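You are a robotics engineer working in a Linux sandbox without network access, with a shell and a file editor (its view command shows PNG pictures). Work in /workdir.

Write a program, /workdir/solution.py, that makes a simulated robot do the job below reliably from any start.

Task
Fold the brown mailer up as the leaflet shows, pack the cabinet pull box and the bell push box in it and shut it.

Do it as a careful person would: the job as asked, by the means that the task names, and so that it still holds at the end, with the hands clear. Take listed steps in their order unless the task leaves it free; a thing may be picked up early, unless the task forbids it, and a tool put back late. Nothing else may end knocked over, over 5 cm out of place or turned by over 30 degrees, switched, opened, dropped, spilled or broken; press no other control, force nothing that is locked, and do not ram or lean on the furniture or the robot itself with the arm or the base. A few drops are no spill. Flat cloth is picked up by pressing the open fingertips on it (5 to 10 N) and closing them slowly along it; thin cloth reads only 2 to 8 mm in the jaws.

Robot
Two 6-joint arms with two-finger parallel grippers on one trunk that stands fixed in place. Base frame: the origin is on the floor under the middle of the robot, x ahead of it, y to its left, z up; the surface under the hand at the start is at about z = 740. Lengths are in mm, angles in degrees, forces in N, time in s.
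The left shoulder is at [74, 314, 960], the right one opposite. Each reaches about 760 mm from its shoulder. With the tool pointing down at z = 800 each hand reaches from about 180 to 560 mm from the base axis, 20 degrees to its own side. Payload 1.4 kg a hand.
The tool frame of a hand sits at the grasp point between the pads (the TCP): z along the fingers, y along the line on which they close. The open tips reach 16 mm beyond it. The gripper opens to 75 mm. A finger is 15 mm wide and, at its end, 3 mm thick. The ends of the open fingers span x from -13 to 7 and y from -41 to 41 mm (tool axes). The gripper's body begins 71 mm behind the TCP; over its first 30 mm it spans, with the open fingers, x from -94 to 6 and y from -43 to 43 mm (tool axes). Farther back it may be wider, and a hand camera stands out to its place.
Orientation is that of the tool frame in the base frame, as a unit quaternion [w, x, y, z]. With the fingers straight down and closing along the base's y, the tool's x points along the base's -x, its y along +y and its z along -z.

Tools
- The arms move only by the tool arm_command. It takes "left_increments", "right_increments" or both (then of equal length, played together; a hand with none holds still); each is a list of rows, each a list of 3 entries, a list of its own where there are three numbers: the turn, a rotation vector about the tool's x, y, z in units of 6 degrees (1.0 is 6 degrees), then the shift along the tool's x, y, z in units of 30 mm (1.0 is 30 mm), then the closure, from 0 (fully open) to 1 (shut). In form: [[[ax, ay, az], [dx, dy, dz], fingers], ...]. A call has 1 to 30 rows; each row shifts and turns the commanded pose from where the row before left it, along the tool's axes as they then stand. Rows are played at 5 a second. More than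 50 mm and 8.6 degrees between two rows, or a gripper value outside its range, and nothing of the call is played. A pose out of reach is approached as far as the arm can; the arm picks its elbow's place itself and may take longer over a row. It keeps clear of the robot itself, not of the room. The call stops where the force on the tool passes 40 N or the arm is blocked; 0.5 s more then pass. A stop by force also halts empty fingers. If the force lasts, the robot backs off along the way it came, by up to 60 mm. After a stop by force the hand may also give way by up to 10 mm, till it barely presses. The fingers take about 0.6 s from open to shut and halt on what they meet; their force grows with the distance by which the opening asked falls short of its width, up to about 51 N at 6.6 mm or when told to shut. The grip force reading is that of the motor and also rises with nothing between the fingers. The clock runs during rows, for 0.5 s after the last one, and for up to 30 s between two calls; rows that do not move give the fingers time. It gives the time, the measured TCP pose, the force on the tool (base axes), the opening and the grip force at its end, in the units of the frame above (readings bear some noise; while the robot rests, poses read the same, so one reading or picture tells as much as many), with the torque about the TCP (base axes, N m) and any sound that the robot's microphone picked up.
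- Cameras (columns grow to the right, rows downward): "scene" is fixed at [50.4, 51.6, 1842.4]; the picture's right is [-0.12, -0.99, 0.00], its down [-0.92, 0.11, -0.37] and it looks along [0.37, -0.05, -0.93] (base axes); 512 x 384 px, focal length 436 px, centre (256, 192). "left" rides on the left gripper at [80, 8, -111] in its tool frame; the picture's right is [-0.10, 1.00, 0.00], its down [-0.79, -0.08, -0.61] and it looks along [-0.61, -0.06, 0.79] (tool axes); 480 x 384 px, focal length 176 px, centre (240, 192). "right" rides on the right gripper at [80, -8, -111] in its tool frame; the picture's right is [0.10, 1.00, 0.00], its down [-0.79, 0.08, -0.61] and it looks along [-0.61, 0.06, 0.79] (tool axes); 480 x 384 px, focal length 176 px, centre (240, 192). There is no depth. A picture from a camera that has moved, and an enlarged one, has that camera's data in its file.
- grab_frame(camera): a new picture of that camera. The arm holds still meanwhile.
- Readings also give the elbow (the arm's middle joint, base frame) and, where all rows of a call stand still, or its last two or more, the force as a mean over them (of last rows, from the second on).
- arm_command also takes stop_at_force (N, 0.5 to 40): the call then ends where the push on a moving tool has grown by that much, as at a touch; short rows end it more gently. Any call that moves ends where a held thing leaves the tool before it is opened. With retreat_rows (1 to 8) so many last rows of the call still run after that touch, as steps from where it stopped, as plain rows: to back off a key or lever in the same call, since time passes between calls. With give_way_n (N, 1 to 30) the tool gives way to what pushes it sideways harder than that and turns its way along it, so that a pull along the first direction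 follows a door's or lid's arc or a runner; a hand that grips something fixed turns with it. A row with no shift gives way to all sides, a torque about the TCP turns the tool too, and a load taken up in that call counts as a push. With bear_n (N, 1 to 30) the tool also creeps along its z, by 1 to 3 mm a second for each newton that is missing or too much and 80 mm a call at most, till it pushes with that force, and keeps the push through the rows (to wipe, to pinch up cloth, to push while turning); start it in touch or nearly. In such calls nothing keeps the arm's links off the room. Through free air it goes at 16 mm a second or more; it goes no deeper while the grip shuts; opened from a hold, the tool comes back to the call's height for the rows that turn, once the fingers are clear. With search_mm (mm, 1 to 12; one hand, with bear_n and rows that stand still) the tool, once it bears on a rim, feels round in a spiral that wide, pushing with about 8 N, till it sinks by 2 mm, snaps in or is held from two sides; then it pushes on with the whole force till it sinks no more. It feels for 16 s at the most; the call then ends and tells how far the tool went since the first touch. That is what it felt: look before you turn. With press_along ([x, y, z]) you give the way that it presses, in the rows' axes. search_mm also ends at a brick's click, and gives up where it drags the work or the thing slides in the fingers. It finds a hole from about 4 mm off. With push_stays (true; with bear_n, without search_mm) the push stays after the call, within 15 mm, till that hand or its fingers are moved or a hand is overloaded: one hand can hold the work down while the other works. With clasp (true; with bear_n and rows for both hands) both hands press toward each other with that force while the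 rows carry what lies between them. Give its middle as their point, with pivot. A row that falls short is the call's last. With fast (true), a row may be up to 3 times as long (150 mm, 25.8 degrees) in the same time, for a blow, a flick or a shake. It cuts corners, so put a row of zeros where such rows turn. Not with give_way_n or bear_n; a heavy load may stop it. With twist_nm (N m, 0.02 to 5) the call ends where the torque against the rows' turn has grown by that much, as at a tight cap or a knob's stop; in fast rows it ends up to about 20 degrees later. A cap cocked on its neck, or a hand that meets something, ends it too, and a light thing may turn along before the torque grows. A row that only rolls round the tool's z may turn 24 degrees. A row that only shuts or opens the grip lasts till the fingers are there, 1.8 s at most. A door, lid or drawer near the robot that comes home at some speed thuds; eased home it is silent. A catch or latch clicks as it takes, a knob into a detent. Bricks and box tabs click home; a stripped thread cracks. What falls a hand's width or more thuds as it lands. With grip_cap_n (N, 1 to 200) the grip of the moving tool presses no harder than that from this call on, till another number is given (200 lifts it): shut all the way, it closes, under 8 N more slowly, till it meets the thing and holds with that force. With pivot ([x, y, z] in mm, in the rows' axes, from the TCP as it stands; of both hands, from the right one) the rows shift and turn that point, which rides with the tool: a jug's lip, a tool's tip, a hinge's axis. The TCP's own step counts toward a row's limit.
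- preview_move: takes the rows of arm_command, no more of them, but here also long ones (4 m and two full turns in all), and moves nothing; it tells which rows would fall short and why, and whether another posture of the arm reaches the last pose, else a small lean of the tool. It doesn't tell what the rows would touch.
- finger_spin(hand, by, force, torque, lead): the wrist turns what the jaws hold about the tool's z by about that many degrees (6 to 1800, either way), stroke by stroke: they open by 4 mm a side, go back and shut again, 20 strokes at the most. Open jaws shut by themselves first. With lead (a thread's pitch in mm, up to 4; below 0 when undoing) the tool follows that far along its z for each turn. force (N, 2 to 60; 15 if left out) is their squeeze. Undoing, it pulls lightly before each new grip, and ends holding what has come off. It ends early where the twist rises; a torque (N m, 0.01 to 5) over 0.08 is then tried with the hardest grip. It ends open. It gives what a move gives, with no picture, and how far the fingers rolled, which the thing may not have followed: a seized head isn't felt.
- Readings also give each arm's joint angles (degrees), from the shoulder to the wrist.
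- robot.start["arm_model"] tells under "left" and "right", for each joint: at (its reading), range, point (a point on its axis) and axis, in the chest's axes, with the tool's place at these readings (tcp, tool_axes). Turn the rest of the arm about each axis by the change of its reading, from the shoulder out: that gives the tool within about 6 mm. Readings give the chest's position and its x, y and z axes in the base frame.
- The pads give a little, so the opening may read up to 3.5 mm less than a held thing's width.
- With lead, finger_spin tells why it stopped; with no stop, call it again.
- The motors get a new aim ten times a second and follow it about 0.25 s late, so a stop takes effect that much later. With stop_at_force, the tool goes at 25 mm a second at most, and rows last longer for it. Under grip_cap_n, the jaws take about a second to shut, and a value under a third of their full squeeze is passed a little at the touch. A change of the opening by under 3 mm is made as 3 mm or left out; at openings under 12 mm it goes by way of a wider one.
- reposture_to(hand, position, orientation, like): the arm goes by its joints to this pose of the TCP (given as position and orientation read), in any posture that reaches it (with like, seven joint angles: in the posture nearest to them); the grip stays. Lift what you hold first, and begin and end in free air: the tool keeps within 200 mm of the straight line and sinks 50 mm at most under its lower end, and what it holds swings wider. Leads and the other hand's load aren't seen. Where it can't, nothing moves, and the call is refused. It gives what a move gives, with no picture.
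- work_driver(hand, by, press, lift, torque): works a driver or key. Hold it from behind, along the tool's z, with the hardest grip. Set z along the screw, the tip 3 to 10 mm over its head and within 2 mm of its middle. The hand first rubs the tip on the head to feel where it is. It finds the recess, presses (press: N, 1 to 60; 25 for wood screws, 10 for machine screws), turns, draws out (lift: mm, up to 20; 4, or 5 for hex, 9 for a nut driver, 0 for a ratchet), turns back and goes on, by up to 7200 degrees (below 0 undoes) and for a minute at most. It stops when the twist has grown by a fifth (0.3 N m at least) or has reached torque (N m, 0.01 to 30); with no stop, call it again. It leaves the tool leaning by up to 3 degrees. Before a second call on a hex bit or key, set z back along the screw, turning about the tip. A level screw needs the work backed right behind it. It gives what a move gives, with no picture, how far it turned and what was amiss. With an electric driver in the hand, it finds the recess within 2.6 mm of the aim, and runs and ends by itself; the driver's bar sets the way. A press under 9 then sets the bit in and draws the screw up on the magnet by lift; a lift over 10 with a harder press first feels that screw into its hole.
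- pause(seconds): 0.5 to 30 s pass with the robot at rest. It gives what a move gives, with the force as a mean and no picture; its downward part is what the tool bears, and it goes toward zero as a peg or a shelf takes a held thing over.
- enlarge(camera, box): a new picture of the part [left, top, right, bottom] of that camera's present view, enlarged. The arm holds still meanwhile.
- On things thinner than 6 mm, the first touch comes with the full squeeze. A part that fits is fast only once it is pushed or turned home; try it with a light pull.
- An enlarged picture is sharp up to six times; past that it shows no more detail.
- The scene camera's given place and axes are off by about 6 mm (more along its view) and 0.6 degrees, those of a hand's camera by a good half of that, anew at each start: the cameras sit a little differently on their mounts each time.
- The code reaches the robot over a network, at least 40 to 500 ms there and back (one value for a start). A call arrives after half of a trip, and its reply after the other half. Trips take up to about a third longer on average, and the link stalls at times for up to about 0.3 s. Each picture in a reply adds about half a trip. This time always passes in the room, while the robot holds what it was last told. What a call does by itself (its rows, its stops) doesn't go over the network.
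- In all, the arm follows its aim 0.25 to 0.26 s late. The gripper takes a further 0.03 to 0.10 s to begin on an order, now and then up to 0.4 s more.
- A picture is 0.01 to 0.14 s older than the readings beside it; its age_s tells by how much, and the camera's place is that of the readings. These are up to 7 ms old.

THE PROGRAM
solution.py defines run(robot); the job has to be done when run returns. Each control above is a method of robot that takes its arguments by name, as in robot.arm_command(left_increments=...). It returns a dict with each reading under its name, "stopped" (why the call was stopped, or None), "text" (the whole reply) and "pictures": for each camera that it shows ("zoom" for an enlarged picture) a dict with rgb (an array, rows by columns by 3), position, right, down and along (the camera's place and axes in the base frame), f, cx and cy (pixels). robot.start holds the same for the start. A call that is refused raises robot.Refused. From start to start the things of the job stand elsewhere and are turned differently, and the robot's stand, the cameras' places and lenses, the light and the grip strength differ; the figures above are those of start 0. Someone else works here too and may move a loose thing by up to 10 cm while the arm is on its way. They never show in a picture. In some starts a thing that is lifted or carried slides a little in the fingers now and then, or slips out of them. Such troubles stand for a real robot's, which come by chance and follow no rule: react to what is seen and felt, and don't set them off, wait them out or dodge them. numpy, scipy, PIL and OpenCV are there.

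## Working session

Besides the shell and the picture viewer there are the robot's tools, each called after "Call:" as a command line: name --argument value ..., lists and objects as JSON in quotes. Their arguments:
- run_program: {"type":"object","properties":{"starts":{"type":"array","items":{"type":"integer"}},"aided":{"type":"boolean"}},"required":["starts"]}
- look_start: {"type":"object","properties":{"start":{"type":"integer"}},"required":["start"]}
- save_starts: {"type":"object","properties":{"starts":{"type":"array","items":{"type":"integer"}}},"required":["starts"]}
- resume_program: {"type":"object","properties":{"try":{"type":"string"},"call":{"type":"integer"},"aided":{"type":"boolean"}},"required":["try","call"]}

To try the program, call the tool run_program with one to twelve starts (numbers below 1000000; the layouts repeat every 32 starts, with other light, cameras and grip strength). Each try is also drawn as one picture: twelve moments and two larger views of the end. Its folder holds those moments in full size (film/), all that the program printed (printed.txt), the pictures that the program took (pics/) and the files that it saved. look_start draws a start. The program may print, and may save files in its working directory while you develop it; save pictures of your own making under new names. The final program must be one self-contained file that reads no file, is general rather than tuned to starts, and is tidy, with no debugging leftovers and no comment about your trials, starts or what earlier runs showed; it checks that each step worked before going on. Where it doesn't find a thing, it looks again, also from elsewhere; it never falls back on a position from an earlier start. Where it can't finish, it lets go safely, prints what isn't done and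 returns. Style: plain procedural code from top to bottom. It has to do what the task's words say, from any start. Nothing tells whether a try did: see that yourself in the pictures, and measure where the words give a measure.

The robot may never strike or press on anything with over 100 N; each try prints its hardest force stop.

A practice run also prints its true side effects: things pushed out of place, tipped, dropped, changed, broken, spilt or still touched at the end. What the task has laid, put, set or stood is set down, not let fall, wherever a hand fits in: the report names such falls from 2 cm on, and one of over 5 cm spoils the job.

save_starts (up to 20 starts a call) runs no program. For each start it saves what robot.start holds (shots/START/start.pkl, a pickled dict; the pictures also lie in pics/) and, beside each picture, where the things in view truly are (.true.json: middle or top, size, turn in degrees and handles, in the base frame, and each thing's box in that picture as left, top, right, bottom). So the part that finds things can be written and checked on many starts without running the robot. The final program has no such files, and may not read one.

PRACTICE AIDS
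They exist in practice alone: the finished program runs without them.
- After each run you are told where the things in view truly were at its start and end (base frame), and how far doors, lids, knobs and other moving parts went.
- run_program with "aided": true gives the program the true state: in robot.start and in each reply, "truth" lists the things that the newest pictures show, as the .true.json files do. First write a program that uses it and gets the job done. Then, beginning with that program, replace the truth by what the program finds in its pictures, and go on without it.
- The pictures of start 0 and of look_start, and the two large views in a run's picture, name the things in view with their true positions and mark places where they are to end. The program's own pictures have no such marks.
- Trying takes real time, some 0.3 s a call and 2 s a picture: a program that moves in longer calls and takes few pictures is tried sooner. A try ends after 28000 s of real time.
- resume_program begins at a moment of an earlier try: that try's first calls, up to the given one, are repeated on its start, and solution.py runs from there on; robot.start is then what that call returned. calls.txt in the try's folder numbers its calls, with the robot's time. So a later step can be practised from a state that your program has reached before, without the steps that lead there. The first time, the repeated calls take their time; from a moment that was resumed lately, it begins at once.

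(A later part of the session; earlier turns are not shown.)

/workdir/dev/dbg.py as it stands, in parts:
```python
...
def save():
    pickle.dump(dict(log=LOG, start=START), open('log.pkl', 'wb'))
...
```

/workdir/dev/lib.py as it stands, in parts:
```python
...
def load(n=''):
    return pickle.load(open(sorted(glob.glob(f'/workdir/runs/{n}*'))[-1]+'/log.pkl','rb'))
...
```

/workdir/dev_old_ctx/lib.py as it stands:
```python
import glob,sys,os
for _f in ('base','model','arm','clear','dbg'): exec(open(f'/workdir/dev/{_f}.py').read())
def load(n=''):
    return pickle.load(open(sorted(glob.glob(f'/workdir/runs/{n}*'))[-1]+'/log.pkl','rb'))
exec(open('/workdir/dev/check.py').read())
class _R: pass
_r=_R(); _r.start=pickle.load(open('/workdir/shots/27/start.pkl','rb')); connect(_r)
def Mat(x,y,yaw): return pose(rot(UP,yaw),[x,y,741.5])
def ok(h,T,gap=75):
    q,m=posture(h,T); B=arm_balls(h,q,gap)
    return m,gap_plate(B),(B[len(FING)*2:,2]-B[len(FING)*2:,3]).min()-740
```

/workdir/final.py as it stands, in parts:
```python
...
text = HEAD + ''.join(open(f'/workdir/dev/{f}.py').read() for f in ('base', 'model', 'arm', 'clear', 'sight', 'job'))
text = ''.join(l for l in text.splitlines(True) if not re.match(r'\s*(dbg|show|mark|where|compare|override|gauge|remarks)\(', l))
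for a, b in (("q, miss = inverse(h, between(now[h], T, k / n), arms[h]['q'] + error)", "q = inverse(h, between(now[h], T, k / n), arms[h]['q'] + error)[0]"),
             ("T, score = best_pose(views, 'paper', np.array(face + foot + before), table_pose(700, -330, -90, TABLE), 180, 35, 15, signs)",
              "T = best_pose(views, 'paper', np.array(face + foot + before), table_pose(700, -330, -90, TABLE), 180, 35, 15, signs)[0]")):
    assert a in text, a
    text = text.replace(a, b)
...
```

```bash
cd /workdir && cat dev/arm.py dev/base.py; cat dry.py | head -120; ls runs/068_start231 runs/068_start231/pics | head -30; ls runs/068_start231/pics | wc -l
```

```text
# ---------------------------------------------------------------- arms
JOINTS = [0, 1, 3, 4, 5, 6]                       # the third listed joint is a dummy
LAG = np.array([0.3, 1.0, 0.8, 0.65, 0.7, 0.6])   # degrees by which friction keeps a joint behind
STIFF = np.radians([80, 80, 80, 10, 10, 10]) * 1000   # N mm per degree
BACKLASH = np.array([0, 0, 0, 0.24, 0.17, 0.15])
MOST_LEAD = 112                                   # mm that a command may lie beyond the fingertip
TIP = np.array([1.5, 0.0, 15.0])                  # end of the shut fingers, tool frame
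robot = None
last = {}                                         # newest readings
sounds = []
arms = {}


class Hitch(Exception):
    """A step went amiss; it is tried again after a new look."""


class Unfinished(Exception):
    """A step can't be done."""


def forward(hand, q):
    """Tool pose, joint axes and joint points for the joint angles q."""
    arm = arms[hand]
    T, ax, pt = np.eye(4), [], []
    for a, p, turn in zip(arm['axis'], arm['point'], q - arm['at']):
        ax.append(T[:3, :3] @ a)
        pt.append(T[:3, :3] @ p + T[:3, 3])
        R = rot(a, turn)
        T = T @ pose(R, p - R @ p)
    return T @ arm['tool'], np.array(ax), np.array(pt)


def inverse(hand, T, q, limits=True):
    """Joint angles near q for the tool pose T, and by how much (mm) they miss it."""
    q = np.array(q, float)
    low, high = arms[hand]['range'].T
    for _ in range(40):
        P, ax, pt = forward(hand, q)
        e = np.r_[T[:3, 3] - P[:3, 3], 2.6 * rotvec(T[:3, :3] @ P[:3, :3].T)]
        if np.linalg.norm(e) < 0.02:
            break
        J = np.vstack([np.cross(ax, P[:3, 3] - pt).T, 149 * ax.T])
        step = np.degrees(np.linalg.solve(J.T @ J + 20 * np.eye(6), J.T @ e))
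        q += step * min(1, 25 / np.abs(step).max())
        if limits:
            q = np.clip(q, low, high)
    return q, np.linalg.norm(e)


def read_pose(hand):
    w, x, y, z = last[hand + '_orientation']
    return pose(Rotation.from_quat([x, y, z, w]).as_matrix(), last[hand + '_position'])


def read_joints(hand):
    return inverse(hand, read_pose(hand), np.array(last[hand + '_joint angles'])[JOINTS], False)[0]


def joint_error(hand, q, offset=None):
    """True minus read joint angles: the zero offsets, and the play taken up by the hand's weight."""
    T, ax, pt = forward(hand, q)
    weight = np.cross(T[:3, :3] @ [-35, 0, -90] + T[:3, 3] - pt, [0, 0, -0.007])
    play = BACKLASH * np.tanh((weight * ax).sum(1) / 0.1)
    return (arms[hand]['offset'] if offset is None else offset) + play


def tool_pose(hand):
    """Where the tool truly is."""
    q = read_joints(hand)
    return forward(hand, q + joint_error(hand, q))[0]


def given_pose(pic):
    R = np.column_stack([pic['right'], pic['down'], pic['along']])
    return pose(Rotation.from_matrix(R).as_matrix(), pic['position'])


def picture(camera, box=None):
    if box is None:
        return robot.grab_frame(camera=camera)['pictures'][camera]
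    return robot.enlarge(camera=camera, box=box)['pictures']['zoom']


def connect(the_robot):
    """Takes over the robot's first readings and its arm models."""
    global robot
    robot = the_robot
    last.update(robot.start)
    chest = np.array(last['chest position'])
    for hand in HANDS:
        m = robot.start['arm_model'][hand]
        arms[hand] = {k: np.array(m[k], float)[JOINTS] for k in ('axis', 'point', 'at', 'range')}
        arm = arms[hand]
        arm['axis'] /= np.linalg.norm(arm['axis'], axis=1, keepdims=True)
        arm['point'] += chest
        arm['tool'] = pose(Rotation.from_matrix(np.array(m['tool_axes']).T).as_matrix(), m['tcp'] + chest)
        arm.update(offset=np.zeros(6), mount=np.zeros(6), grip=0.0, trim=np.zeros(6), way=np.zeros(6),
                   lean=np.zeros(6), push=np.zeros(3), tip=TIP, load=np.zeros((0, 4)))
        arm.update(sent=read_pose(hand), q=read_joints(hand), camera=inv(read_pose(hand)) @ given_pose(last['pictures'][hand]))


def aim(hand):
    """The true pose that the hand was last sent to."""
    q = arms[hand]['q']
    return forward(hand, q + joint_error(hand, q))[0]


def row_to(hand, q):
    """Command that takes the hand to the read joint angles q, leading each joint by its friction."""
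    arm = arms[hand]
    T, ax, pt = forward(hand, q)
    levers = np.cross(ax, apply(T, arm['tip']) - pt)
    lean = levers @ arm['push'] / STIFF
    lean /= max(1, np.linalg.norm(np.radians(lean) @ levers) / MOST_LEAD)
    arm['way'] = np.clip(arm['way'] + (q + lean - arm['q'] - arm['lean']) / 0.25, -1, 1)
    arm.update(q=q, lean=lean)
    return forward(hand, q + lean + LAG * arm['way'] + arm['trim'])[0], float(np.clip(arm['grip'], 0, 1))


def send(commands, again=True, **options):
    """Plays (pose, closure) commands as rows; raises Hitch where a hand meets something or loses its load."""
    rows = {hand: [] for hand in commands}
    for step in zip(*commands.values()):
        gaps = np.array([apart(arms[hand]['sent'], T) for hand, (T, _) in zip(commands, step)]).max(0)
        n = 1 + int(max(gaps[0] / 48, gaps[1] / 8.3))
        for hand, (T, grip) in zip(commands, step):
            for left in range(n, 0, -1):
                D = inv(arms[hand]['sent']) @ between(arms[hand]['sent'], T, 1 / left)
                arms[hand]['sent'] = arms[hand]['sent'] @ D
                rows[hand].append([(rotvec(D[:3, :3]) / 6).tolist(), (D[:3, 3] / 30).tolist(), grip])
            arms[hand]['sent'] = T
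    for i in range(0, len(next(iter(rows.values()))), 30):
        try:
            reply = robot.arm_command(**{h + '_increments': r[i:i + 30] for h, r in rows.items()}, **options)
        except robot.Refused as why:
            reply = {'stopped': f'a move was refused ({why})', 'text': ''}
        last.update(reply)
        sounds.append(reply.get('heard') or '')
        remarks(reply)
        if reply['stopped']:
            if again and 'left the tool' in reply['stopped'] and not any(len(arms[h]['load']) for h in HANDS):
                for hand in HANDS:
                    stay(hand)
                    arms[hand]['push'] = 0.7 * arms[hand]['push']
                return send({h: [row_to(h, arms[h]['q'])] * 3 for h in HANDS}, False, **options)
            for hand in HANDS:
                relax(hand)
            raise Hitch(reply['stopped'])
        if 'out of reach' in reply['text']:
            for hand in rows:
                relax(hand)
            return


def stay(hand):
    """Makes the place where the hand is its commanded one."""
    arms[hand]['sent'] = read_pose(hand)
    try:
        last.update(robot.reposture_to(hand=hand, position=last[hand + '_position'], orientation=last[hand + '_orientation']))
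    except robot.Refused as why:
        print('The', hand, 'hand keeps its command:', why)


def relax(hand):
    """Drops a hand's aim and push, so that it rests where it is."""
    arms[hand].update(q=read_joints(hand), trim=np.zeros(6), way=np.zeros(6), lean=np.zeros(6), push=np.zeros(3))
    stay(hand)


def move(paths, step=30.0, turn=6.0, grip=None, rest=0, push=None, gap=None, **options):
    """Takes hands along true poses (hand -> pose or list of poses), in rows of at most step mm."""
    paths = {h: [p] if isinstance(p, np.ndarray) else list(p) for h, p in paths.items()}
    rows = {h: [] for h in paths}
    now = {h: aim(h) for h in paths}
    if grip is not None:
        for h in paths:
            arms[h]['grip'] = grip
    for goals in zip(*paths.values()):
        gaps = np.array([apart(now[h], T) for h, T in zip(paths, goals)]).max(0)
        more = {h: (push or {}).get(h, arms[h]['push']) - arms[h]['push'] for h in paths}
        n = max(1, int(np.ceil(max(gaps[0] / step, gaps[1] / turn, max(map(np.linalg.norm, more.values())) / 3))))
        for h, T in zip(paths, goals):
            for k in range(1, n + 1):
                if gap is not None:
                    arms[h]['grip'] += (1 - gap / 75 - arms[h]['grip']) / (n + 1 - k)
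                arms[h]['push'] = arms[h]['push'] + more[h] / n
                error = joint_error(h, arms[h]['q'])
                q, miss = inverse(h, between(now[h], T, k / n), arms[h]['q'] + error)
                dbg(miss > 2 and k == n, '!! out of reach', h, T[:3, 3].round(), round(miss), q.round())
                rows[h].append(row_to(h, q - joint_error(h, q - error)))
            now[h] = T
    for h in paths:
        rows[h] += [row_to(h, arms[h]['q']) for _ in range(rest)]
    send(rows, **options)


def settle(*hands, within=1.0, tries=4, most=1.5):
    """Trims the command till the hands have truly got to where they were sent."""
    for _ in range(tries):
        rows = {}
        for hand in hands:
            arm = arms[hand]
            if apart(aim(hand), tool_pose(hand))[0] > within:
                miss = arm['q'] - read_joints(hand)
                off = np.abs(miss) > 0.12
                back = off & (np.sign(miss) * arm['way'] < 0.9)
                arm['way'] = np.where(off, np.sign(miss), arm['way'])
                arm['trim'] = np.clip(arm['trim'] + np.where(off & ~back, miss, 0), -most, most)
                rows[hand] = [row_to(hand, arm['q']) for _ in range(2)]
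        if not rows:
            break
        send(rows)


def posture(hand, T):
    """Joint angles for the tool pose T from the arm's nominal measures, and the degrees left to the nearest limit."""
    s = SIDE[hand]
    wrist = T[:3, :3] @ [-44.3, 0, -166] + T[:3, 3] - [60, -300 * s, 960]
    yaw = np.degrees(np.arctan2(wrist[1], wrist[0]))
    R = rot(UP, -yaw) @ T[:3, :3]
    pitch = np.degrees(np.arctan2(R[0, 2], R[2, 2]))
    pitch += 360 * (pitch < -60)
    out = np.hypot(*wrist[:2]) - 20 - 74 * np.sin(np.radians(pitch))
    up = wrist[2] - 74 * np.cos(np.radians(pitch))
    span = np.hypot(out, up)
    bend = np.arccos(np.clip((span ** 2 - 264 ** 2 - 252.3 ** 2) / (2 * 264 * 252.3), -1, 1))
    shoulder = np.degrees(np.arctan2(out, up) - np.arctan2(252.3 * np.sin(bend), 264 + 252.3 * np.cos(bend)))
    elbow = np.degrees(bend) + 13.76
    q = np.array([s * yaw, shoulder, elbow, pitch - shoulder - elbow,
                  90 - s * np.degrees(np.arcsin(R[1, 2])), s * np.degrees(np.arctan2(R[1, 0], R[1, 1]))])
    low, high = arms[hand]['range'].T
    return q, min((q - low).min(), (high - q).min(), (512 - span) / 2)
import numpy as np
import cv2
from scipy.optimize import least_squares
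from scipy.spatial.distance import cdist
from scipy.spatial.transform import Rotation

HANDS = ('left', 'right')
SIDE = {'left': -1, 'right': 1}          # sign of X in the mailer frame
OTHER = {'left': 'right', 'right': 'left'}
UP = np.array([0.0, 0.0, 1.0])
TABLE = 740.0


# ---------------------------------------------------------------- geometry
def unit(v):
    v = np.asarray(v, float)
    return v / np.linalg.norm(v)


def pose(R, p):
    T = np.eye(4)
    T[:3, :3], T[:3, 3] = R, p
    return T


def inv(T):
    return pose(T[:3, :3].T, -T[:3, :3].T @ T[:3, 3])


def rot(axis, degrees):
    x, y, z = unit(axis)
    K = np.array([[0, -z, y], [z, 0, -x], [-y, x, 0]])
    a = np.radians(degrees)
    return np.eye(3) + np.sin(a) * K + (1 - np.cos(a)) * K @ K


def rotvec(R):
    return np.degrees(Rotation.from_matrix(R).as_rotvec())


def twist(d):
    """Pose from a shift (mm) and a rotation vector (degrees)."""
    return pose(Rotation.from_rotvec(np.radians(d[3:])).as_matrix(), d[:3])


def apply(T, points):
    return np.asarray(points, float) @ T[:3, :3].T + T[:3, 3]


def shifted(T, v):
    return pose(T[:3, :3], T[:3, 3] + v)


def axes(z, x=None, y=None):
    """Orientation with the given z, and x or y as near as can be to the one given."""
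    z = unit(z)
    if x is not None:
        y = np.cross(z, x)
    x = unit(np.cross(y, z))
    return np.column_stack([x, np.cross(z, x), z])


def between(A, B, s):
    turn = Rotation.from_rotvec(np.radians(rotvec(A[:3, :3].T @ B[:3, :3])) * s).as_matrix()
    return pose(A[:3, :3] @ turn, A[:3, 3] + s * (B[:3, 3] - A[:3, 3]))


def apart(A, B):
    return np.linalg.norm(B[:3, 3] - A[:3, 3]), np.linalg.norm(rotvec(A[:3, :3].T @ B[:3, :3]))


def table_pose(x, y, yaw, z=TABLE + 1.5):
    return pose(rot(UP, yaw), [x, y, z])


def yaw_of(T):
    return np.degrees(np.arctan2(T[1, 0], T[0, 0]))


def nudged(T, x, y, yaw):
    return pose(rot(UP, yaw) @ T[:3, :3], T[:3, 3] + [x, y, 0])


def grid(*ranges):
    return np.stack(np.meshgrid(*ranges, indexing='ij'), -1).reshape(-1, len(ranges)).astype(float)
# kinematic dry run of solution.py with perception stubbed out: dry.py START [-v]
import sys,pickle,runpy,numpy as np,os,json,glob
from scipy.spatial.transform import Rotation as R
st=pickle.load(open(f'/workdir/shots/{sys.argv[1]}/start.pkl','rb')); TR={}
for f in glob.glob(f'/workdir/shots/{sys.argv[1]}/pics/*.true.json'):
    for t in json.load(open(f))['things']: TR[t['name']]=t
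os.makedirs(f'/tmp/dry{sys.argv[1]}',exist_ok=True); os.chdir(f'/tmp/dry{sys.argv[1]}')
G=runpy.run_path('/workdir/solution.py',init_globals={'NO_TRACE':1}); g=G['run'].__globals__
exec(open('/workdir/dev/check.py').read(),g)
W=g['world']; TH=g['things']; H=g['HANDS']; step=['']
class Robot:
    class Refused(Exception): pass
    start=st
    def __init__(s):
        s.s={k:v for k,v in st.items() if k not in('pictures','arm_model')}; s.T={}; s.n=0; s.held={h:0 for h in H}
        for h in H:
            w,x,y,z=st[h+'_orientation']; s.T[h]=g['pose'](R.from_quat([x,y,z,w]).as_matrix(),st[h+'_position'])
    def arm_command(s,**k):
        worst=[999]*5; n=max(len(k.get(h+'_increments') or []) for h in H)
        if not hasattr(s,'q'): s.q={h:g['read_joints'](h) for h in H}; s.gap={h:75 for h in H}
        TT=dict(s.T); hit={}
        for i in range(n):
            for h in H:
                if k.get(h+'_increments'):
                    a,d,f=k[h+'_increments'][i]; TT[h]=TT[h]@g['twist'](np.r_[np.array(d)*30,np.array(a)*6]); s.q[h]=g['inverse'](h,TT[h],s.q[h],False)[0]; s.gap[h]=75*(1-f)
            if i%3==0 or i==n-1:
                B={h:g['arm_balls'](h,s.q[h],s.gap[h]) for h in H}
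                for h in H:
                    if k.get(h+'_increments'):
                        A=g['arm_balls'](h,s.q[h]-g['arms'][h]['lean'],s.gap[h])
                        for nm,v in TH.items():
                            if nm in('foot','face') or g['in_mailer'](nm) is None and 'aside' not in step[0] and 'pack' not in step[0]: hit[h[0]+':'+nm[:4]]=min(g['gap_to_block'](A,*v).min()-5,hit.get(h[0]+':'+nm[:4],99))
                        A=A[:len(g['FINGER'])*2+len(g['BODY'])]; A=A[A[:,3]>0]
                        for nm,v in g['gap_panels'](A,W['M'],g['folds']).items(): hit[h[0]+':'+nm]=min(v,hit.get(h[0]+':'+nm,99))
                worst=np.minimum(worst,[g['gap_between'](B['left'],B['right']),min(map(g['gap_plate'],B.values())),g['margin']('left',s.q['left']),g['margin']('right',s.q['right']),999])
        s.n+=1
        hit={k:round(v) for k,v in hit.items() if v<0}
        fn=[f.function for f in __import__('inspect').stack(0)[2:9] if f.function not in('send','move','reach_for','f','<lambda>','see_to','do_job','run','<module>')]
        if hit: print('  !!',step[0],fn,hit)
        if worst[0]<0 or worst[1]<10 or min(worst[2:])<2: print(__import__("inspect").stack(0)[4].lineno,'  !!',step[0],fn,'arms,plate,jl,jr',np.round(worst[:4]),s.q['left'].round() if worst[2]<2 else '',s.q['right'].round() if worst[3]<2 else '')
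        for h in H:
            rows=k.get(h+'_increments')
            if not rows: continue
            assert len(rows)<=30
            for a,d,f in rows:
                assert np.linalg.norm(a)*6<=8.6 and np.linalg.norm(d)*30<=50 and 0<=f<=1,(a,d,f)
                s.T[h]=s.T[h]@g['twist'](np.r_[np.array(d)*30,np.array(a)*6])
            if 'grip_cap_n' in k: s.held[h]={12:66,15:48,10:8,200:8}[k['grip_cap_n']]
            if f<1: s.held[h]=0
            q=g['arms'][h]['q']; T=g['forward'](h,q)[0]
            x,y,z,w=R.from_matrix(T[:3,:3]).as_quat(); s.s[h+'_orientation']=[w,x,y,z]; s.s[h+'_position']=list(T[:3,3]); s.s[h+'_joint angles']=list(np.insert(q,2,0)); s.s[h+'_finger_gap']=max(75*(1-f),s.held[h])
        s.s['t']=round(s.s['t']+n*.2+.7,1); return dict(s.s,pictures={},stopped=None,text='',heard='click, click' if k.get('grip_cap_n')==10 else None)
    def resume(s,S):
        s.s=dict(S['last']); s.T={h:S['arms'][h]['sent'] for h in H}; s.q={h:S['arms'][h]['q'] for h in H}; s.gap={h:75*(1-S['arms'][h]['grip']) for h in H}
    def reposture_to(s,**k): return dict(s.s)
    def pause(s,seconds): s.s['t']+=seconds; return dict(s.s)
tp=g['table_pose']; TRUE={n:tp(*TR[n]['centre'][:2],TR[n]['yaw'],750) for n in g['ITEMS']}
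def mark(n):
    step[0]=n
    if '-v' in sys.argv: print('[',n,round(g['last']['t']))
def look(hands=H):
    for turn in (0,35)[:3-len(hands)]: g['swing']({h:g['look_pose'](h,145+turn) for h in hands},grip=0,rest=2)
    return []
def fit_item(views,name,T,reach): TH[name]=(TRUE[name],g['ITEMS'][name][1]); return True
real={k:g[k] for k in('release','drag','find_leaflet','push_bell_box','draw_bell_box','roll_side','pick','drag_blank')}
def pick(hand,name,*a):
    T=real['pick'](hand,name,*a); TRUE['in hand']=(name,g['inv'](T)@TRUE[name]); return T
def release(hand,gap):
    n,D=TRUE['in hand']; P=g['aim'](hand)@D; TRUE[n]=tp(*P[:2,3],g['yaw_of'](P),750); real['release'](hand,gap)
def drag(tracks,force,check):
    real['drag'](tracks,force,check)
    if len(tracks)==1:
        for h,t in tracks.items():
            n=[n for n in g['ITEMS'] if g['hand_for'](n)==h][0]; TRUE[n]=g['shifted'](TRUE[n],t[-1]-t[0])
    else:
        a,b=tracks.values(); ang=lambda v:np.degrees(np.arctan2(v[1],v[0])); Rz=g['rot'](g['UP'],ang(a[-1]-b[-1])-ang(a[0]-b[0])); W['M']=g['pose'](Rz,a[-1]-Rz@a[0])@W['M']
def slide(end):
    real['push_bell_box' if end<-20 else 'draw_bell_box'](end); n='bell push box'; TRUE[n]=W['M']@g['twist']([10,-33 if end<-20 else end,10,0,0,0]); fit_item(0,n,0,0)
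def roll_side(hand,*a):
    if os.environ.get('CURL'): g['folds'].update({hand+' outer':49,hand+' top':37,hand+' inner':56})
    real['roll_side'](hand,*a)
def take_stock():
    m=TR['brown mailer']; W['M']=tp(*m['centre'][:2],m['yaw'])
    for n in g['ITEMS']: fit_item(0,n,0,0)
    L=json.load(open('/workdir/dev/leaflets.json'))[sys.argv[1]]; T=tp(*L,740)
    TH.update(foot=(T,np.array([210,97,3])),face=(T@g['twist']([0,-20,133,-29.5,0,0]),np.array([210,4,153])))
    g['survey'](); g['calibrate'](4,3)
rpress=g['press_lid']
def press_lid(*a): rpress(*a); g['progress']['lid home']=True; g['folds']['lid']=91
g.update(press_lid=press_lid,mark=mark,look=look,glance=lambda h:0,take=lambda *a:0,fit_item=fit_item,solve_calibration=lambda v:9,release=release,drag=drag,pick=pick,take_stock=take_stock,push_bell_box=slide,draw_bell_box=slide,roll_side=roll_side,save=lambda:0,show=lambda *a:0,where=lambda:0)
REC=[]; rmove=g['move']
def move(paths,*a,**k):
    fn=[f.function for f in __import__('inspect').stack(0)[1:6]]
    rmove(paths,*a,**k)
    for h,p in paths.items():
        for T in ([p] if isinstance(p,np.ndarray) else p): REC.append((step[0],fn,h,g['inv'](W['M'])@T,75*(1-g['arms'][h]['grip'])))
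rreach=g['reach_for']
def reach_for(h,T,*a):
    rreach(h,T,*a); REC.append((step[0],[f.function for f in __import__('inspect').stack(0)[1:6]],h,g['inv'](W['M'])@T,75*(1-g['arms'][h]['grip'])))
g.update(move=move,reach_for=reach_for)
r=Robot(); G['run'](r); pickle.dump(REC,open('rec.pkl','wb')); print('dry ok, t=',r.s['t'],'calls',r.n)
runs/068_start231:
calls.txt
film
film.png
pics
printed.txt
solution.py

runs/068_start231/pics:
000_left.json
000_left.png
000_right.json
000_right.png
000_scene.json
000_scene.png
002_scene.json
002_scene.png
003_left.json
003_left.png
004_right.json
004_right.png
006_left.json
006_left.png
007_right.json
007_right.png
011_left.json
011_left.png
014_left.json
014_left.png
016_left.json
290
```

```bash
cd /workdir && ls runs/068_start232/pics | grep png | tr '\n' ' ' | cut -c1-3000; echo; cat runs/068_start232/printed.txt | head -30; ls runs/068_start232/film; sed -n 1,5p runs/068_start232/calls.txt; cat t3.py | head -40
```

```text
000_left.png 000_right.png 000_scene.png 002_scene.png 003_left.png 004_right.png 006_left.png 007_right.png 011_left.png 014_left.png 017_left.png 020_left.png 024_right.png 027_right.png 030_right.png 033_right.png 036_scene.png 037_left.png 038_right.png 040_left.png 041_right.png 044_zoom.png 045_zoom.png 049_left.png 052_left.png 068_left.png 071_zoom.png 072_zoom.png 076_right.png 079_right.png 093_right.png 095_zoom.png 096_zoom.png 099_right.png 112_zoom.png 113_zoom.png 115_right.png 128_zoom.png 129_zoom.png 132_left.png 135_left.png 137_left.png 140_left.png 142_left.png 144_left.png 147_left.png 150_right.png 152_right.png 155_right.png 157_right.png 159_right.png 162_right.png 164_right.png 166_zoom.png 167_zoom.png 171_left.png 185_zoom.png 186_zoom.png 190_left.png 204_zoom.png 205_zoom.png 209_left.png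 235_zoom.png 236_zoom.png 240_right.png 268_zoom.png 269_zoom.png 272_left.png 285_zoom.png 286_zoom.png 289_right.png 305_zoom.png 306_zoom.png 309_left.png 365_zoom.png 366_zoom.png 369_right.png 428_zoom.png 429_zoom.png 432_left.png 463_zoom.png 464_zoom.png 467_right.png 499_zoom.png 500_zoom.png 503_right.png 514_zoom.png 515_zoom.png 518_left.png 567_zoom.png 568_zoom.png 571_right.png 621_zoom.png 622_zoom.png 625_right.png 627_right.png 648_right.png 650_zoom.png 651_zoom.png 654_right.png 664_right.png 666_zoom.png 667_zoom.png 671_left.png 673_left.png 693_right.png 695_zoom.png 696_zoom.png 699_left.png 724_right.png 726_zoom.png 727_zoom.png 730_right.png 741_zoom.png 744_zoom.png 764_zoom.png 766_zoom.png 795_zoom.png 796_zoom.png 799_left.png 811_zoom.png 813_zoom.png 831_zoom.png 833_zoom.png 844_zoom.png 845_zoom.png 848_right.png 860_zoom.png 861_zoom.png 864_right.png 904_zoom.png 905_zoom.png 

Trying again to shut the lid: stopped in row 16 (right hand): the arm was blocked; the commanded pose is now the measured one
Done: the mailer is folded up and shut, with both boxes in it.
00_0s.png
01_53s.png
02_97s.png
03_161s.png
04_251s.png
05_407s.png
06_562s.png
07_771s.png
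08_950s.png
09_1171s.png
10_1370s.png
11_1667s.png
1 4.2 s arm_command
2 4.5 s grab_frame
3 4.9 s grab_frame
4 5.3 s grab_frame
5 8.0 s arm_command
exec(open('/workdir/dev/lib.py').read())
import time
def setup(e):
    folds.update(e['folds']); loose.clear(); loose.update(e['loose']); fast.clear(); fast.update(e['fast']); world.update(e['world']); things.clear(); things.update(e['things'])
    for h in HANDS: arms[h]['offset'],arms[h]['mount']=e['cal'][h]
def pic(e): return dict(e['pic'],rgb=cv2.imdecode(e['png'],1)[...,::-1])
def view(e):
    setup(e); last.update(e['state']); return make_view(e['cam'],pic(e))
def opened(run):
    L=load(run); st=L['start']
    class R: start=st
    connect(R); return L['log']
```

```bash
cd /workdir && python3 - <<'P'
from PIL import Image, ImageDraw
d='runs/068_start232/pics/'
names=['166_zoom','167_zoom','185_zoom','186_zoom','204_zoom','205_zoom','235_zoom','236_zoom','268_zoom','269_zoom','285_zoom','286_zoom']
W,H=360,288
S=Image.new('RGB',(W*4,H*3))
for i,n in enumerate(names):
    im=Image.open(d+n+'.png').convert('RGB').resize((W,H)); ImageDraw.Draw(im).text((4,4),n,fill=(255,0,0)); S.paste(im,((i%4)*W,(i//4)*H))
S.save('/tmp/s232.png')
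P
awk '$1==166||$1==185||$1==204||$1==235||$1==268||$1==285' runs/068_start232/calls.txt
```

```text
166 372.6 s arm_command
185 414.5 s arm_command
204 456.3 s arm_command
235 528.1 s arm_command
268 588.2 s arm_command
285 614.6 s arm_command
```

View /tmp/s232.png

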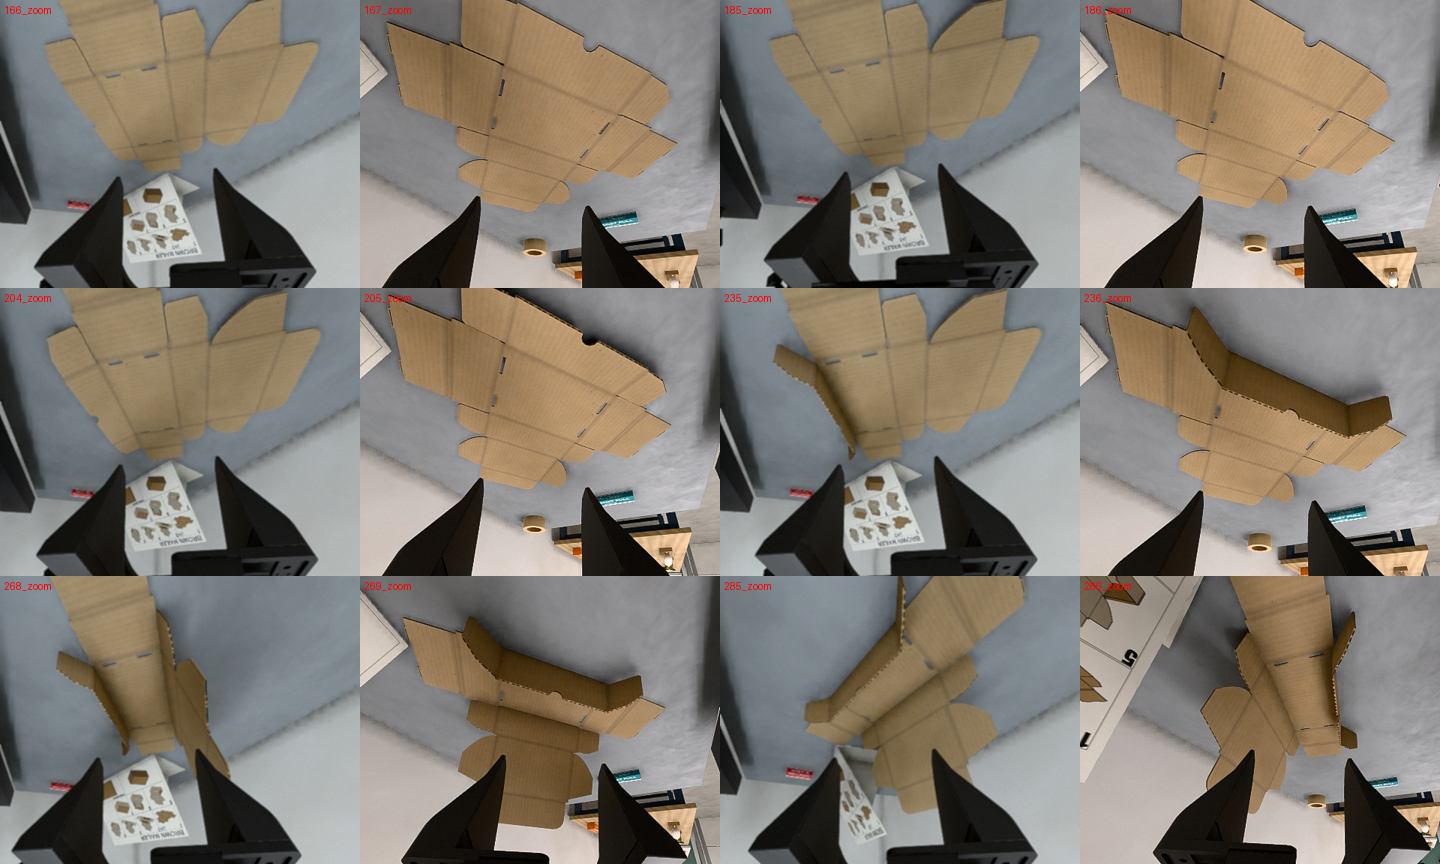

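```bash
cd /workdir && python3 - <<'P'
from PIL import Image, ImageDraw
import glob
f=sorted(glob.glob('runs/068_start232/film/*.png'))
print([Image.open(x).size for x in f][:2])
pick=[0,4,5,6,7,11]
W,H=480,360
S=Image.new('RGB',(W*3,H*2))
for i,k in enumerate(pick):
    im=Image.open(f[k]).convert('RGB').resize((W,H)); ImageDraw.Draw(im).text((4,4),f[k].split('/')[-1],fill=(255,0,0)); S.paste(im,((i%3)*W,(i//3)*H))
S.save('/tmp/f232.png')
P
```

```text
[(640, 400), (640, 400)]
```

View /tmp/f232.png

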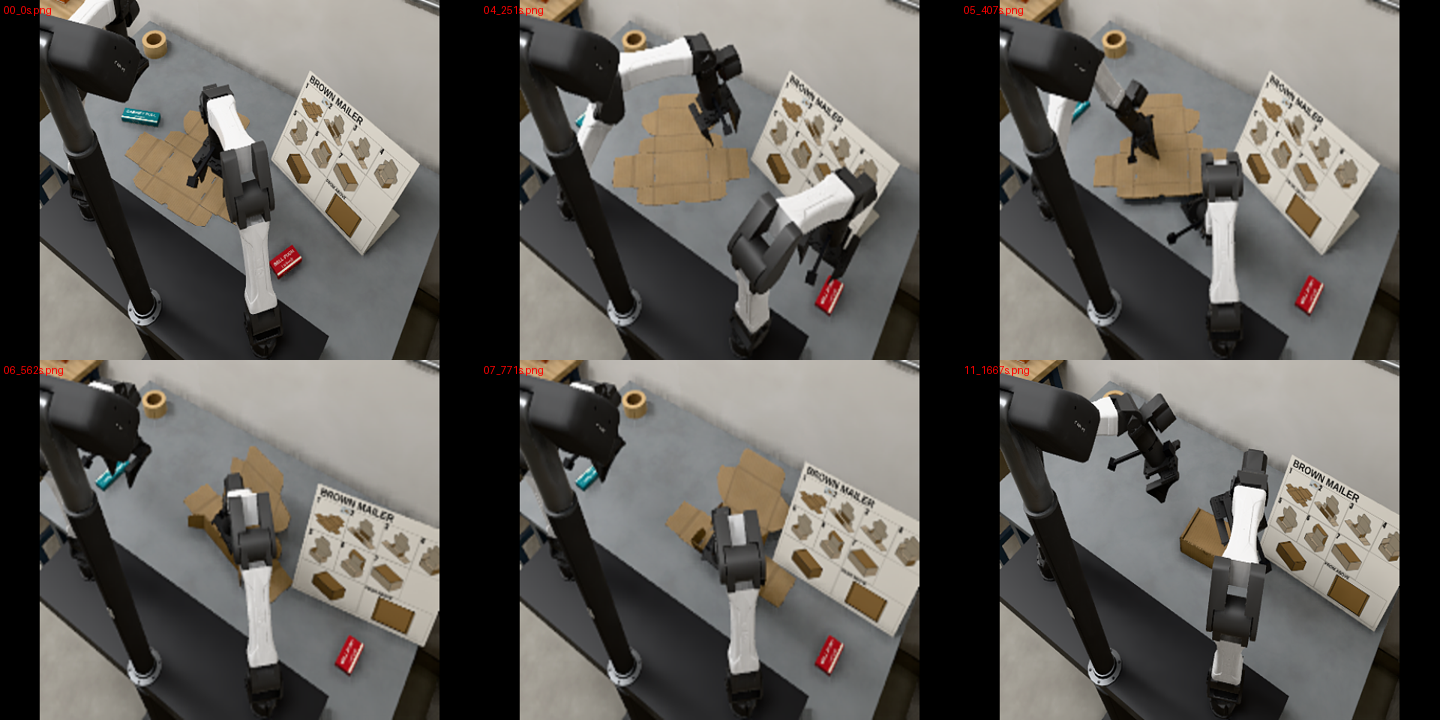

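```bash
cd /workdir && ls shots | tr '\n' ' '; echo; python3 - <<'P'
import json,glob
for f in glob.glob('shots/8/pics/*.true.json'):
    for t in json.load(open(f))['things']:
        if 'brown mailer ' not in t['name']: print(f.split('/')[-1],{k:v for k,v in t.items() if k!='box'})
P
grep -n "enlarge" runs/068_start232/calls.txt | head -30 | tr '\n' ';'; echo; cat runs/068_start232/pics/268_zoom.json | head -c 600; cat dev/leaflets.json | head -c 1500
```

```text
0 1 10 11 12 13 14 15 16 17 18 19 2 20 21 22 23 24 25 26 27 28 29 3 30 31 4 5 6 7 8 9 
000_scene.true.json {'name': 'brown mailer', 'centre': [364.0, 196.0, 741.0], 'size': [196.0, 123.0, 3.0], 'yaw': -88.0, 'tilt': 0, 'foot_top_z': [740.0, 743.0]}
000_scene.true.json {'name': 'cabinet pull box', 'centre': [446.0, 479.0, 750.0], 'size': [140.0, 45.0, 21.0], 'yaw': -66.0, 'tilt': 0, 'foot_top_z': [740.0, 761.0]}
000_scene.true.json {'name': 'bell push box', 'centre': [307.0, -234.0, 750.0], 'size': [90.0, 50.0, 20.0], 'yaw': -23.0, 'tilt': 0, 'foot_top_z': [740.0, 760.0]}
000_right.true.json {'name': 'brown mailer', 'centre': [364.0, 196.0, 741.0], 'size': [196.0, 123.0, 3.0], 'yaw': -88.0, 'tilt': 0, 'foot_top_z': [740.0, 743.0]}
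000_right.true.json {'name': 'cabinet pull box', 'centre': [446.0, 479.0, 750.0], 'size': [140.0, 45.0, 21.0], 'yaw': -66.0, 'tilt': 0, 'foot_top_z': [740.0, 761.0]}
000_right.true.json {'name': 'bell push box', 'centre': [307.0, -234.0, 750.0], 'size': [90.0, 50.0, 20.0], 'yaw': -23.0, 'tilt': 0, 'foot_top_z': [740.0, 760.0]}
000_left.true.json {'name': 'brown mailer', 'centre': [364.0, 196.0, 741.0], 'size': [196.0, 123.0, 3.0], 'yaw': -88.0, 'tilt': 0, 'foot_top_z': [740.0, 743.0]}
000_left.true.json {'name': 'cabinet pull box', 'centre': [446.0, 479.0, 750.0], 'size': [140.0, 45.0, 21.0], 'yaw': -66.0, 'tilt': 0, 'foot_top_z': [740.0, 761.0]}
000_left.true.json {'name': 'bell push box', 'centre': [307.0, -234.0, 750.0], 'size': [90.0, 50.0, 20.0], 'yaw': -23.0, 'tilt': 0, 'foot_top_z': [740.0, 760.0]}
34:34 78.4 s enlarge;35:35 78.9 s enlarge;55:55 128.7 s enlarge;56:56 129.1 s enlarge;75:75 169.8 s enlarge;76:76 170.2 s enlarge;89:89 193.0 s enlarge;90:90 193.5 s enlarge;103:103 213.5 s enlarge;104:104 214.0 s enlarge;136:136 299.5 s enlarge;137:137 299.9 s enlarge;153:153 341.2 s enlarge;154:154 341.7 s enlarge;170:170 381.7 s enlarge;171:171 382.1 s enlarge;198:198 445.8 s enlarge;199:199 446.3 s enlarge;228:228 514.9 s enlarge;229:229 515.4 s enlarge;244:244 545.4 s enlarge;245:245 545.8 s enlarge;263:263 576.9 s enlarge;264:264 577.3 s enlarge;320:320 678.9 s enlarge;321:321 679.3 s enlarge;380:380 784.4 s enlarge;381:381 784.8 s enlarge;414:414 846.0 s enlarge;415:415 846.5 s enlarge;
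{"position": [289.4, 434.6, 1065.4], "right": [0.8594, 0.5029, 0.0919], "down": [0.1156, -0.3663, 0.9234], "along": [0.498, -0.783, -0.3729], "f": 241.7, "cx": 198.9, "cy": 263.3, "age_s": 0.04}{"0": [711.0, -363.0, -86], "1": [810.0, -287.0, -102], "2": [723.0, -272.0, -97], "3": [699.0, -218.0, -96], "4": [735.0, -420.0, -99], "5": [691.0, -282.0, -103], "6": [753.0, -470.0, -91], "7": [675.0, -356.0, -81], "8": [597.0, -255.0, -107], "9": [712.0, -279.0, -93], "10": [710.0, -446.0, -90], "11": [732.0, -411.0, -88], "12": [722.0, -305.0, -98], "13": [727.0, -231.0, -89], "14": [716.0, -269.0, -90], "15": [729.0, -370.0, -96], "16": [648.0, -426.0, -94], "17": [699.0, -417.0, -92], "18": [696.0, -316.0, -100], "19": [678.0, -455.0, -74], "20": [680.0, -450.0, -90], "21": [687.0, -328.0, -105], "22": [713.0, -449.0, -96], "23": [669.0, -270.0, -96], "24": [704.0, -390.0, -88], "25": [776.0, -344.0, -87], "26": [704.0, -436.0, -94], "27": [748.0, -394.0, -92], "28": [774.0, -277.0, -100], "29": [671.0, -393.0, -105], "30": [672.0, -224.0, -77], "31": [647.0, -322.0, -78]}
```

```bash
cd /workdir && python3 - <<'P'
from PIL import Image, ImageDraw
import numpy as np, glob, cv2, re
rows=[]
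for d in sorted(glob.glob('runs/0[56]*_start*')):
    n=int(d[5:8]); s=int(re.search(r'start(\d+)',d).group(1))
    if n<53: continue
    f=sorted(glob.glob(d+'/film/*.png'))
    if len(f)<12: continue
    a=cv2.imread(f[0],0).astype(np.float32)
    # leaflet mask: bright + textured on right half
    out=[]
    g=cv2.GaussianBlur(a,(0,0),1); e=np.abs(cv2.Laplacian(g,cv2.CV_32F))
    orb=cv2.ORB_create(1500,fastThreshold=12); m=np.zeros(a.shape,np.uint8); m[:, 380:]=255
    k0,d0=orb.detectAndCompute(a.astype(np.uint8),m)
    b=cv2.imread(f[-1],0); k1,d1=orb.detectAndCompute(b,m)
    ms=cv2.BFMatcher(cv2.NORM_HAMMING,True).match(d0,d1); ms=[x for x in ms if x.distance<45]
    v=np.array([np.subtract(k1[x.trainIdx].pt,k0[x.queryIdx].pt) for x in ms]); dist=np.linalg.norm(v,axis=1)
    rows.append((d[5:],s%32,len(ms),np.percentile(dist,[25,50]).round(1).tolist()))
for r in rows:
    if r[3][1]>0.5 or r[1]==8: print(r)
print(len(rows))
P
```

```text
('053_start8', 8, 1140, [0.0, 0.0])
('056_start19', 19, 60, [0.0, 13.8])
('056_start30', 30, 592, [6.6, 7.5])
('057_start40', 8, 271, [52.8, 54.1])
('057_start44', 12, 109, [0.0, 11.0])
('057_start62', 30, 580, [4.6, 5.1])
('058_start72', 8, 528, [14.9, 15.6])
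('058_start73', 9, 302, [1.0, 2.0])
('058_start95', 31, 60, [0.0, 1.0])
('059_start104', 8, 206, [0.0, 0.0])
('059_start115', 19, 94, [7.3, 33.3])
('059_start127', 31, 104, [0.0, 54.5])
('060_start136', 8, 253, [58.8, 59.9])
('060_start147', 19, 42, [0.0, 2.6])
('060_start158', 30, 239, [0.0, 8.1])
('060_start159', 31, 73, [0.0, 13.3])
('061_start168', 8, 235, [0.0, 0.0])
('061_start190', 30, 241, [0.0, 2.5])
('065_start190', 30, 248, [0.0, 7.4])
('068_start232', 8, 365, [47.0, 51.6])
('068_start243', 19, 63, [0.0, 8.0])
('068_start247', 23, 565, [4.3, 5.0])
('068_start254', 30, 489, [21.4, 22.6])
95
```

```bash
cd /workdir && cat > /tmp/lf.py <<'P'
import numpy as np, glob, cv2, sys
def shifts(d):
    f=sorted(glob.glob(d+'/film/*.png'))
    a=cv2.imread(f[0],0); orb=cv2.ORB_create(2500,fastThreshold=10)
    m=(cv2.erode(cv2.morphologyEx(((a>175)).astype(np.uint8),cv2.MORPH_CLOSE,np.ones((25,25))),np.ones((5,5)))*255); m[:,:330]=0
    k0,d0=orb.detectAndCompute(a,m); out=[]
    for x in f[1:]:
        b=cv2.imread(x,0); k1,d1=orb.detectAndCompute(b,None)
        ms=[q for q in cv2.BFMatcher(cv2.NORM_HAMMING,True).match(d0,d1) if q.distance<50]
        if len(ms)<8: out.append('?'); continue
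        A=np.float32([k0[q.queryIdx].pt for q in ms]); B=np.float32([k1[q.trainIdx].pt for q in ms])
        T,inl=cv2.estimateAffine2D(A,B,ransacReprojThreshold=2.5)
        v=(B-A)[inl[:,0]>0]
        out.append(f"{x.split('_')[-1][:-4]}:{np.linalg.norm(v,axis=1).mean():.0f}")
    return ' '.join(out)
for d in sys.argv[1:]: print(d,shifts('runs/'+d))
P
python3 /tmp/lf.py 056_start19 056_start30 057_start40 057_start44 057_start62 058_start72 059_start115 059_start127 060_start136 060_start147 060_start158 060_start159 061_start190 061_start179 068_start232 068_start243 068_start247 068_start254 068_start255 068_start231 068_start240
python3 - <<'P'
from PIL import Image, ImageDraw
import glob
runs=['057_start40','060_start136','068_start254','068_start247']
W,H=360,270
S=Image.new('RGB',(W*4,H*2))
for i,r in enumerate(runs):
    f=sorted(glob.glob(f'/workdir/runs/{r}/film/*.png'))
    for j,k in enumerate((0,11)):
        im=Image.open(f[k]).convert('RGB').crop((53,0,587,400)).resize((W,H)); ImageDraw.Draw(im).text((4,4),r+' '+f[k].split('/')[-1],fill=(255,0,0)); S.paste(im,(i*W,j*H))
S.save('/tmp/f.png')
P
```

```text
056_start19 35s:1 94s:1 141s:1 200s:1 293s:1 457s:1 629s:1 774s:1 906s:1 1120s:1 1270s:1
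056_start30 39s:1 94s:1 136s:0 203s:1 301s:1 475s:1 661s:8 814s:7 953s:7 1175s:7 1347s:7
057_start40 61s:1 97s:1 158s:1 220s:1 362s:1 502s:4 730s:54 854s:54 1056s:54 1239s:54 1469s:54
057_start44 49s:1 89s:1 153s:1 218s:1 353s:1 488s:1 710s:1 832s:1 1024s:1 1201s:1 1412s:0
057_start62 37s:1 89s:1 130s:1 205s:1 292s:1 461s:1 643s:5 792s:5 927s:5 1164s:5 1335s:5
058_start72 49s:1 92s:1 150s:1 218s:1 348s:1 482s:1 701s:16 823s:16 1014s:15 1188s:15 1427s:16
059_start115 62s:66 125s:126 205s:32 318s:324 509s:79 701s:221 916s:344 1130s:30 1396s:75 1721s:2 2100s:118
059_start127 26s:2 68s:1 91s:1 119s:51 150s:0 219s:0 284s:0 354s:0 444s:1 613s:2 699s:16
060_start136 49s:1 100s:1 168s:1 273s:1 437s:1 610s:61 793s:61 982s:60 1210s:61 1491s:61 1741s:60
060_start147 60s:1 103s:1 175s:1 256s:0 401s:1 554s:1 799s:1 937s:1 1152s:1 1346s:1 1638s:6
060_start158 60s:1 91s:1 148s:1 235s:1 343s:1 524s:2 681s:8 842s:9 1041s:10 1217s:10 1459s:12
060_start159 41s:1 93s:1 135s:20 219s:1 313s:1 487s:1 666s:1 821s:1 962s:1 1191s:1 1369s:0
061_start190 58s:1 93s:1 150s:1 209s:1 334s:1 468s:1 675s:14 790s:16 974s:15 1140s:81 1356s:16
061_start179 54s:1 112s:0 183s:0 295s:1 458s:1 642s:1 837s:1 1032s:0 1275s:0 1570s:0 1843s:0
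068_start232 53s:0 97s:1 161s:1 251s:1 407s:1 562s:66 771s:50 950s:48 1171s:52 1370s:52 1667s:51
068_start243 63s:1 97s:1 158s:1 223s:1 355s:1 494s:1 717s:1 838s:1 1036s:1 1217s:1 1456s:27
068_start247 48s:1 85s:1 142s:1 227s:1 374s:1 517s:5 710s:5 874s:5 1079s:5 1261s:5 1525s:5
068_start254 50s:1 102s:1 150s:1 240s:1 381s:1 591s:33 767s:23 943s:23 1102s:23 1316s:23 1618s:23
068_start255 61s:193 107s:126 151s:1 258s:17 398s:142 610s:1 793s:25 977s:122 1145s:190 1414s:1 1726s:246
068_start231 49s:1 104s:1 166s:1 260s:1 405s:1 624s:1 774s:1 953s:1 1177s:1 1450s:1 1704s:0
068_start240 60s:1 94s:1 155s:1 220s:1 374s:1 517s:1 748s:1 876s:1 1082s:1 1243s:0 1494s:0
```

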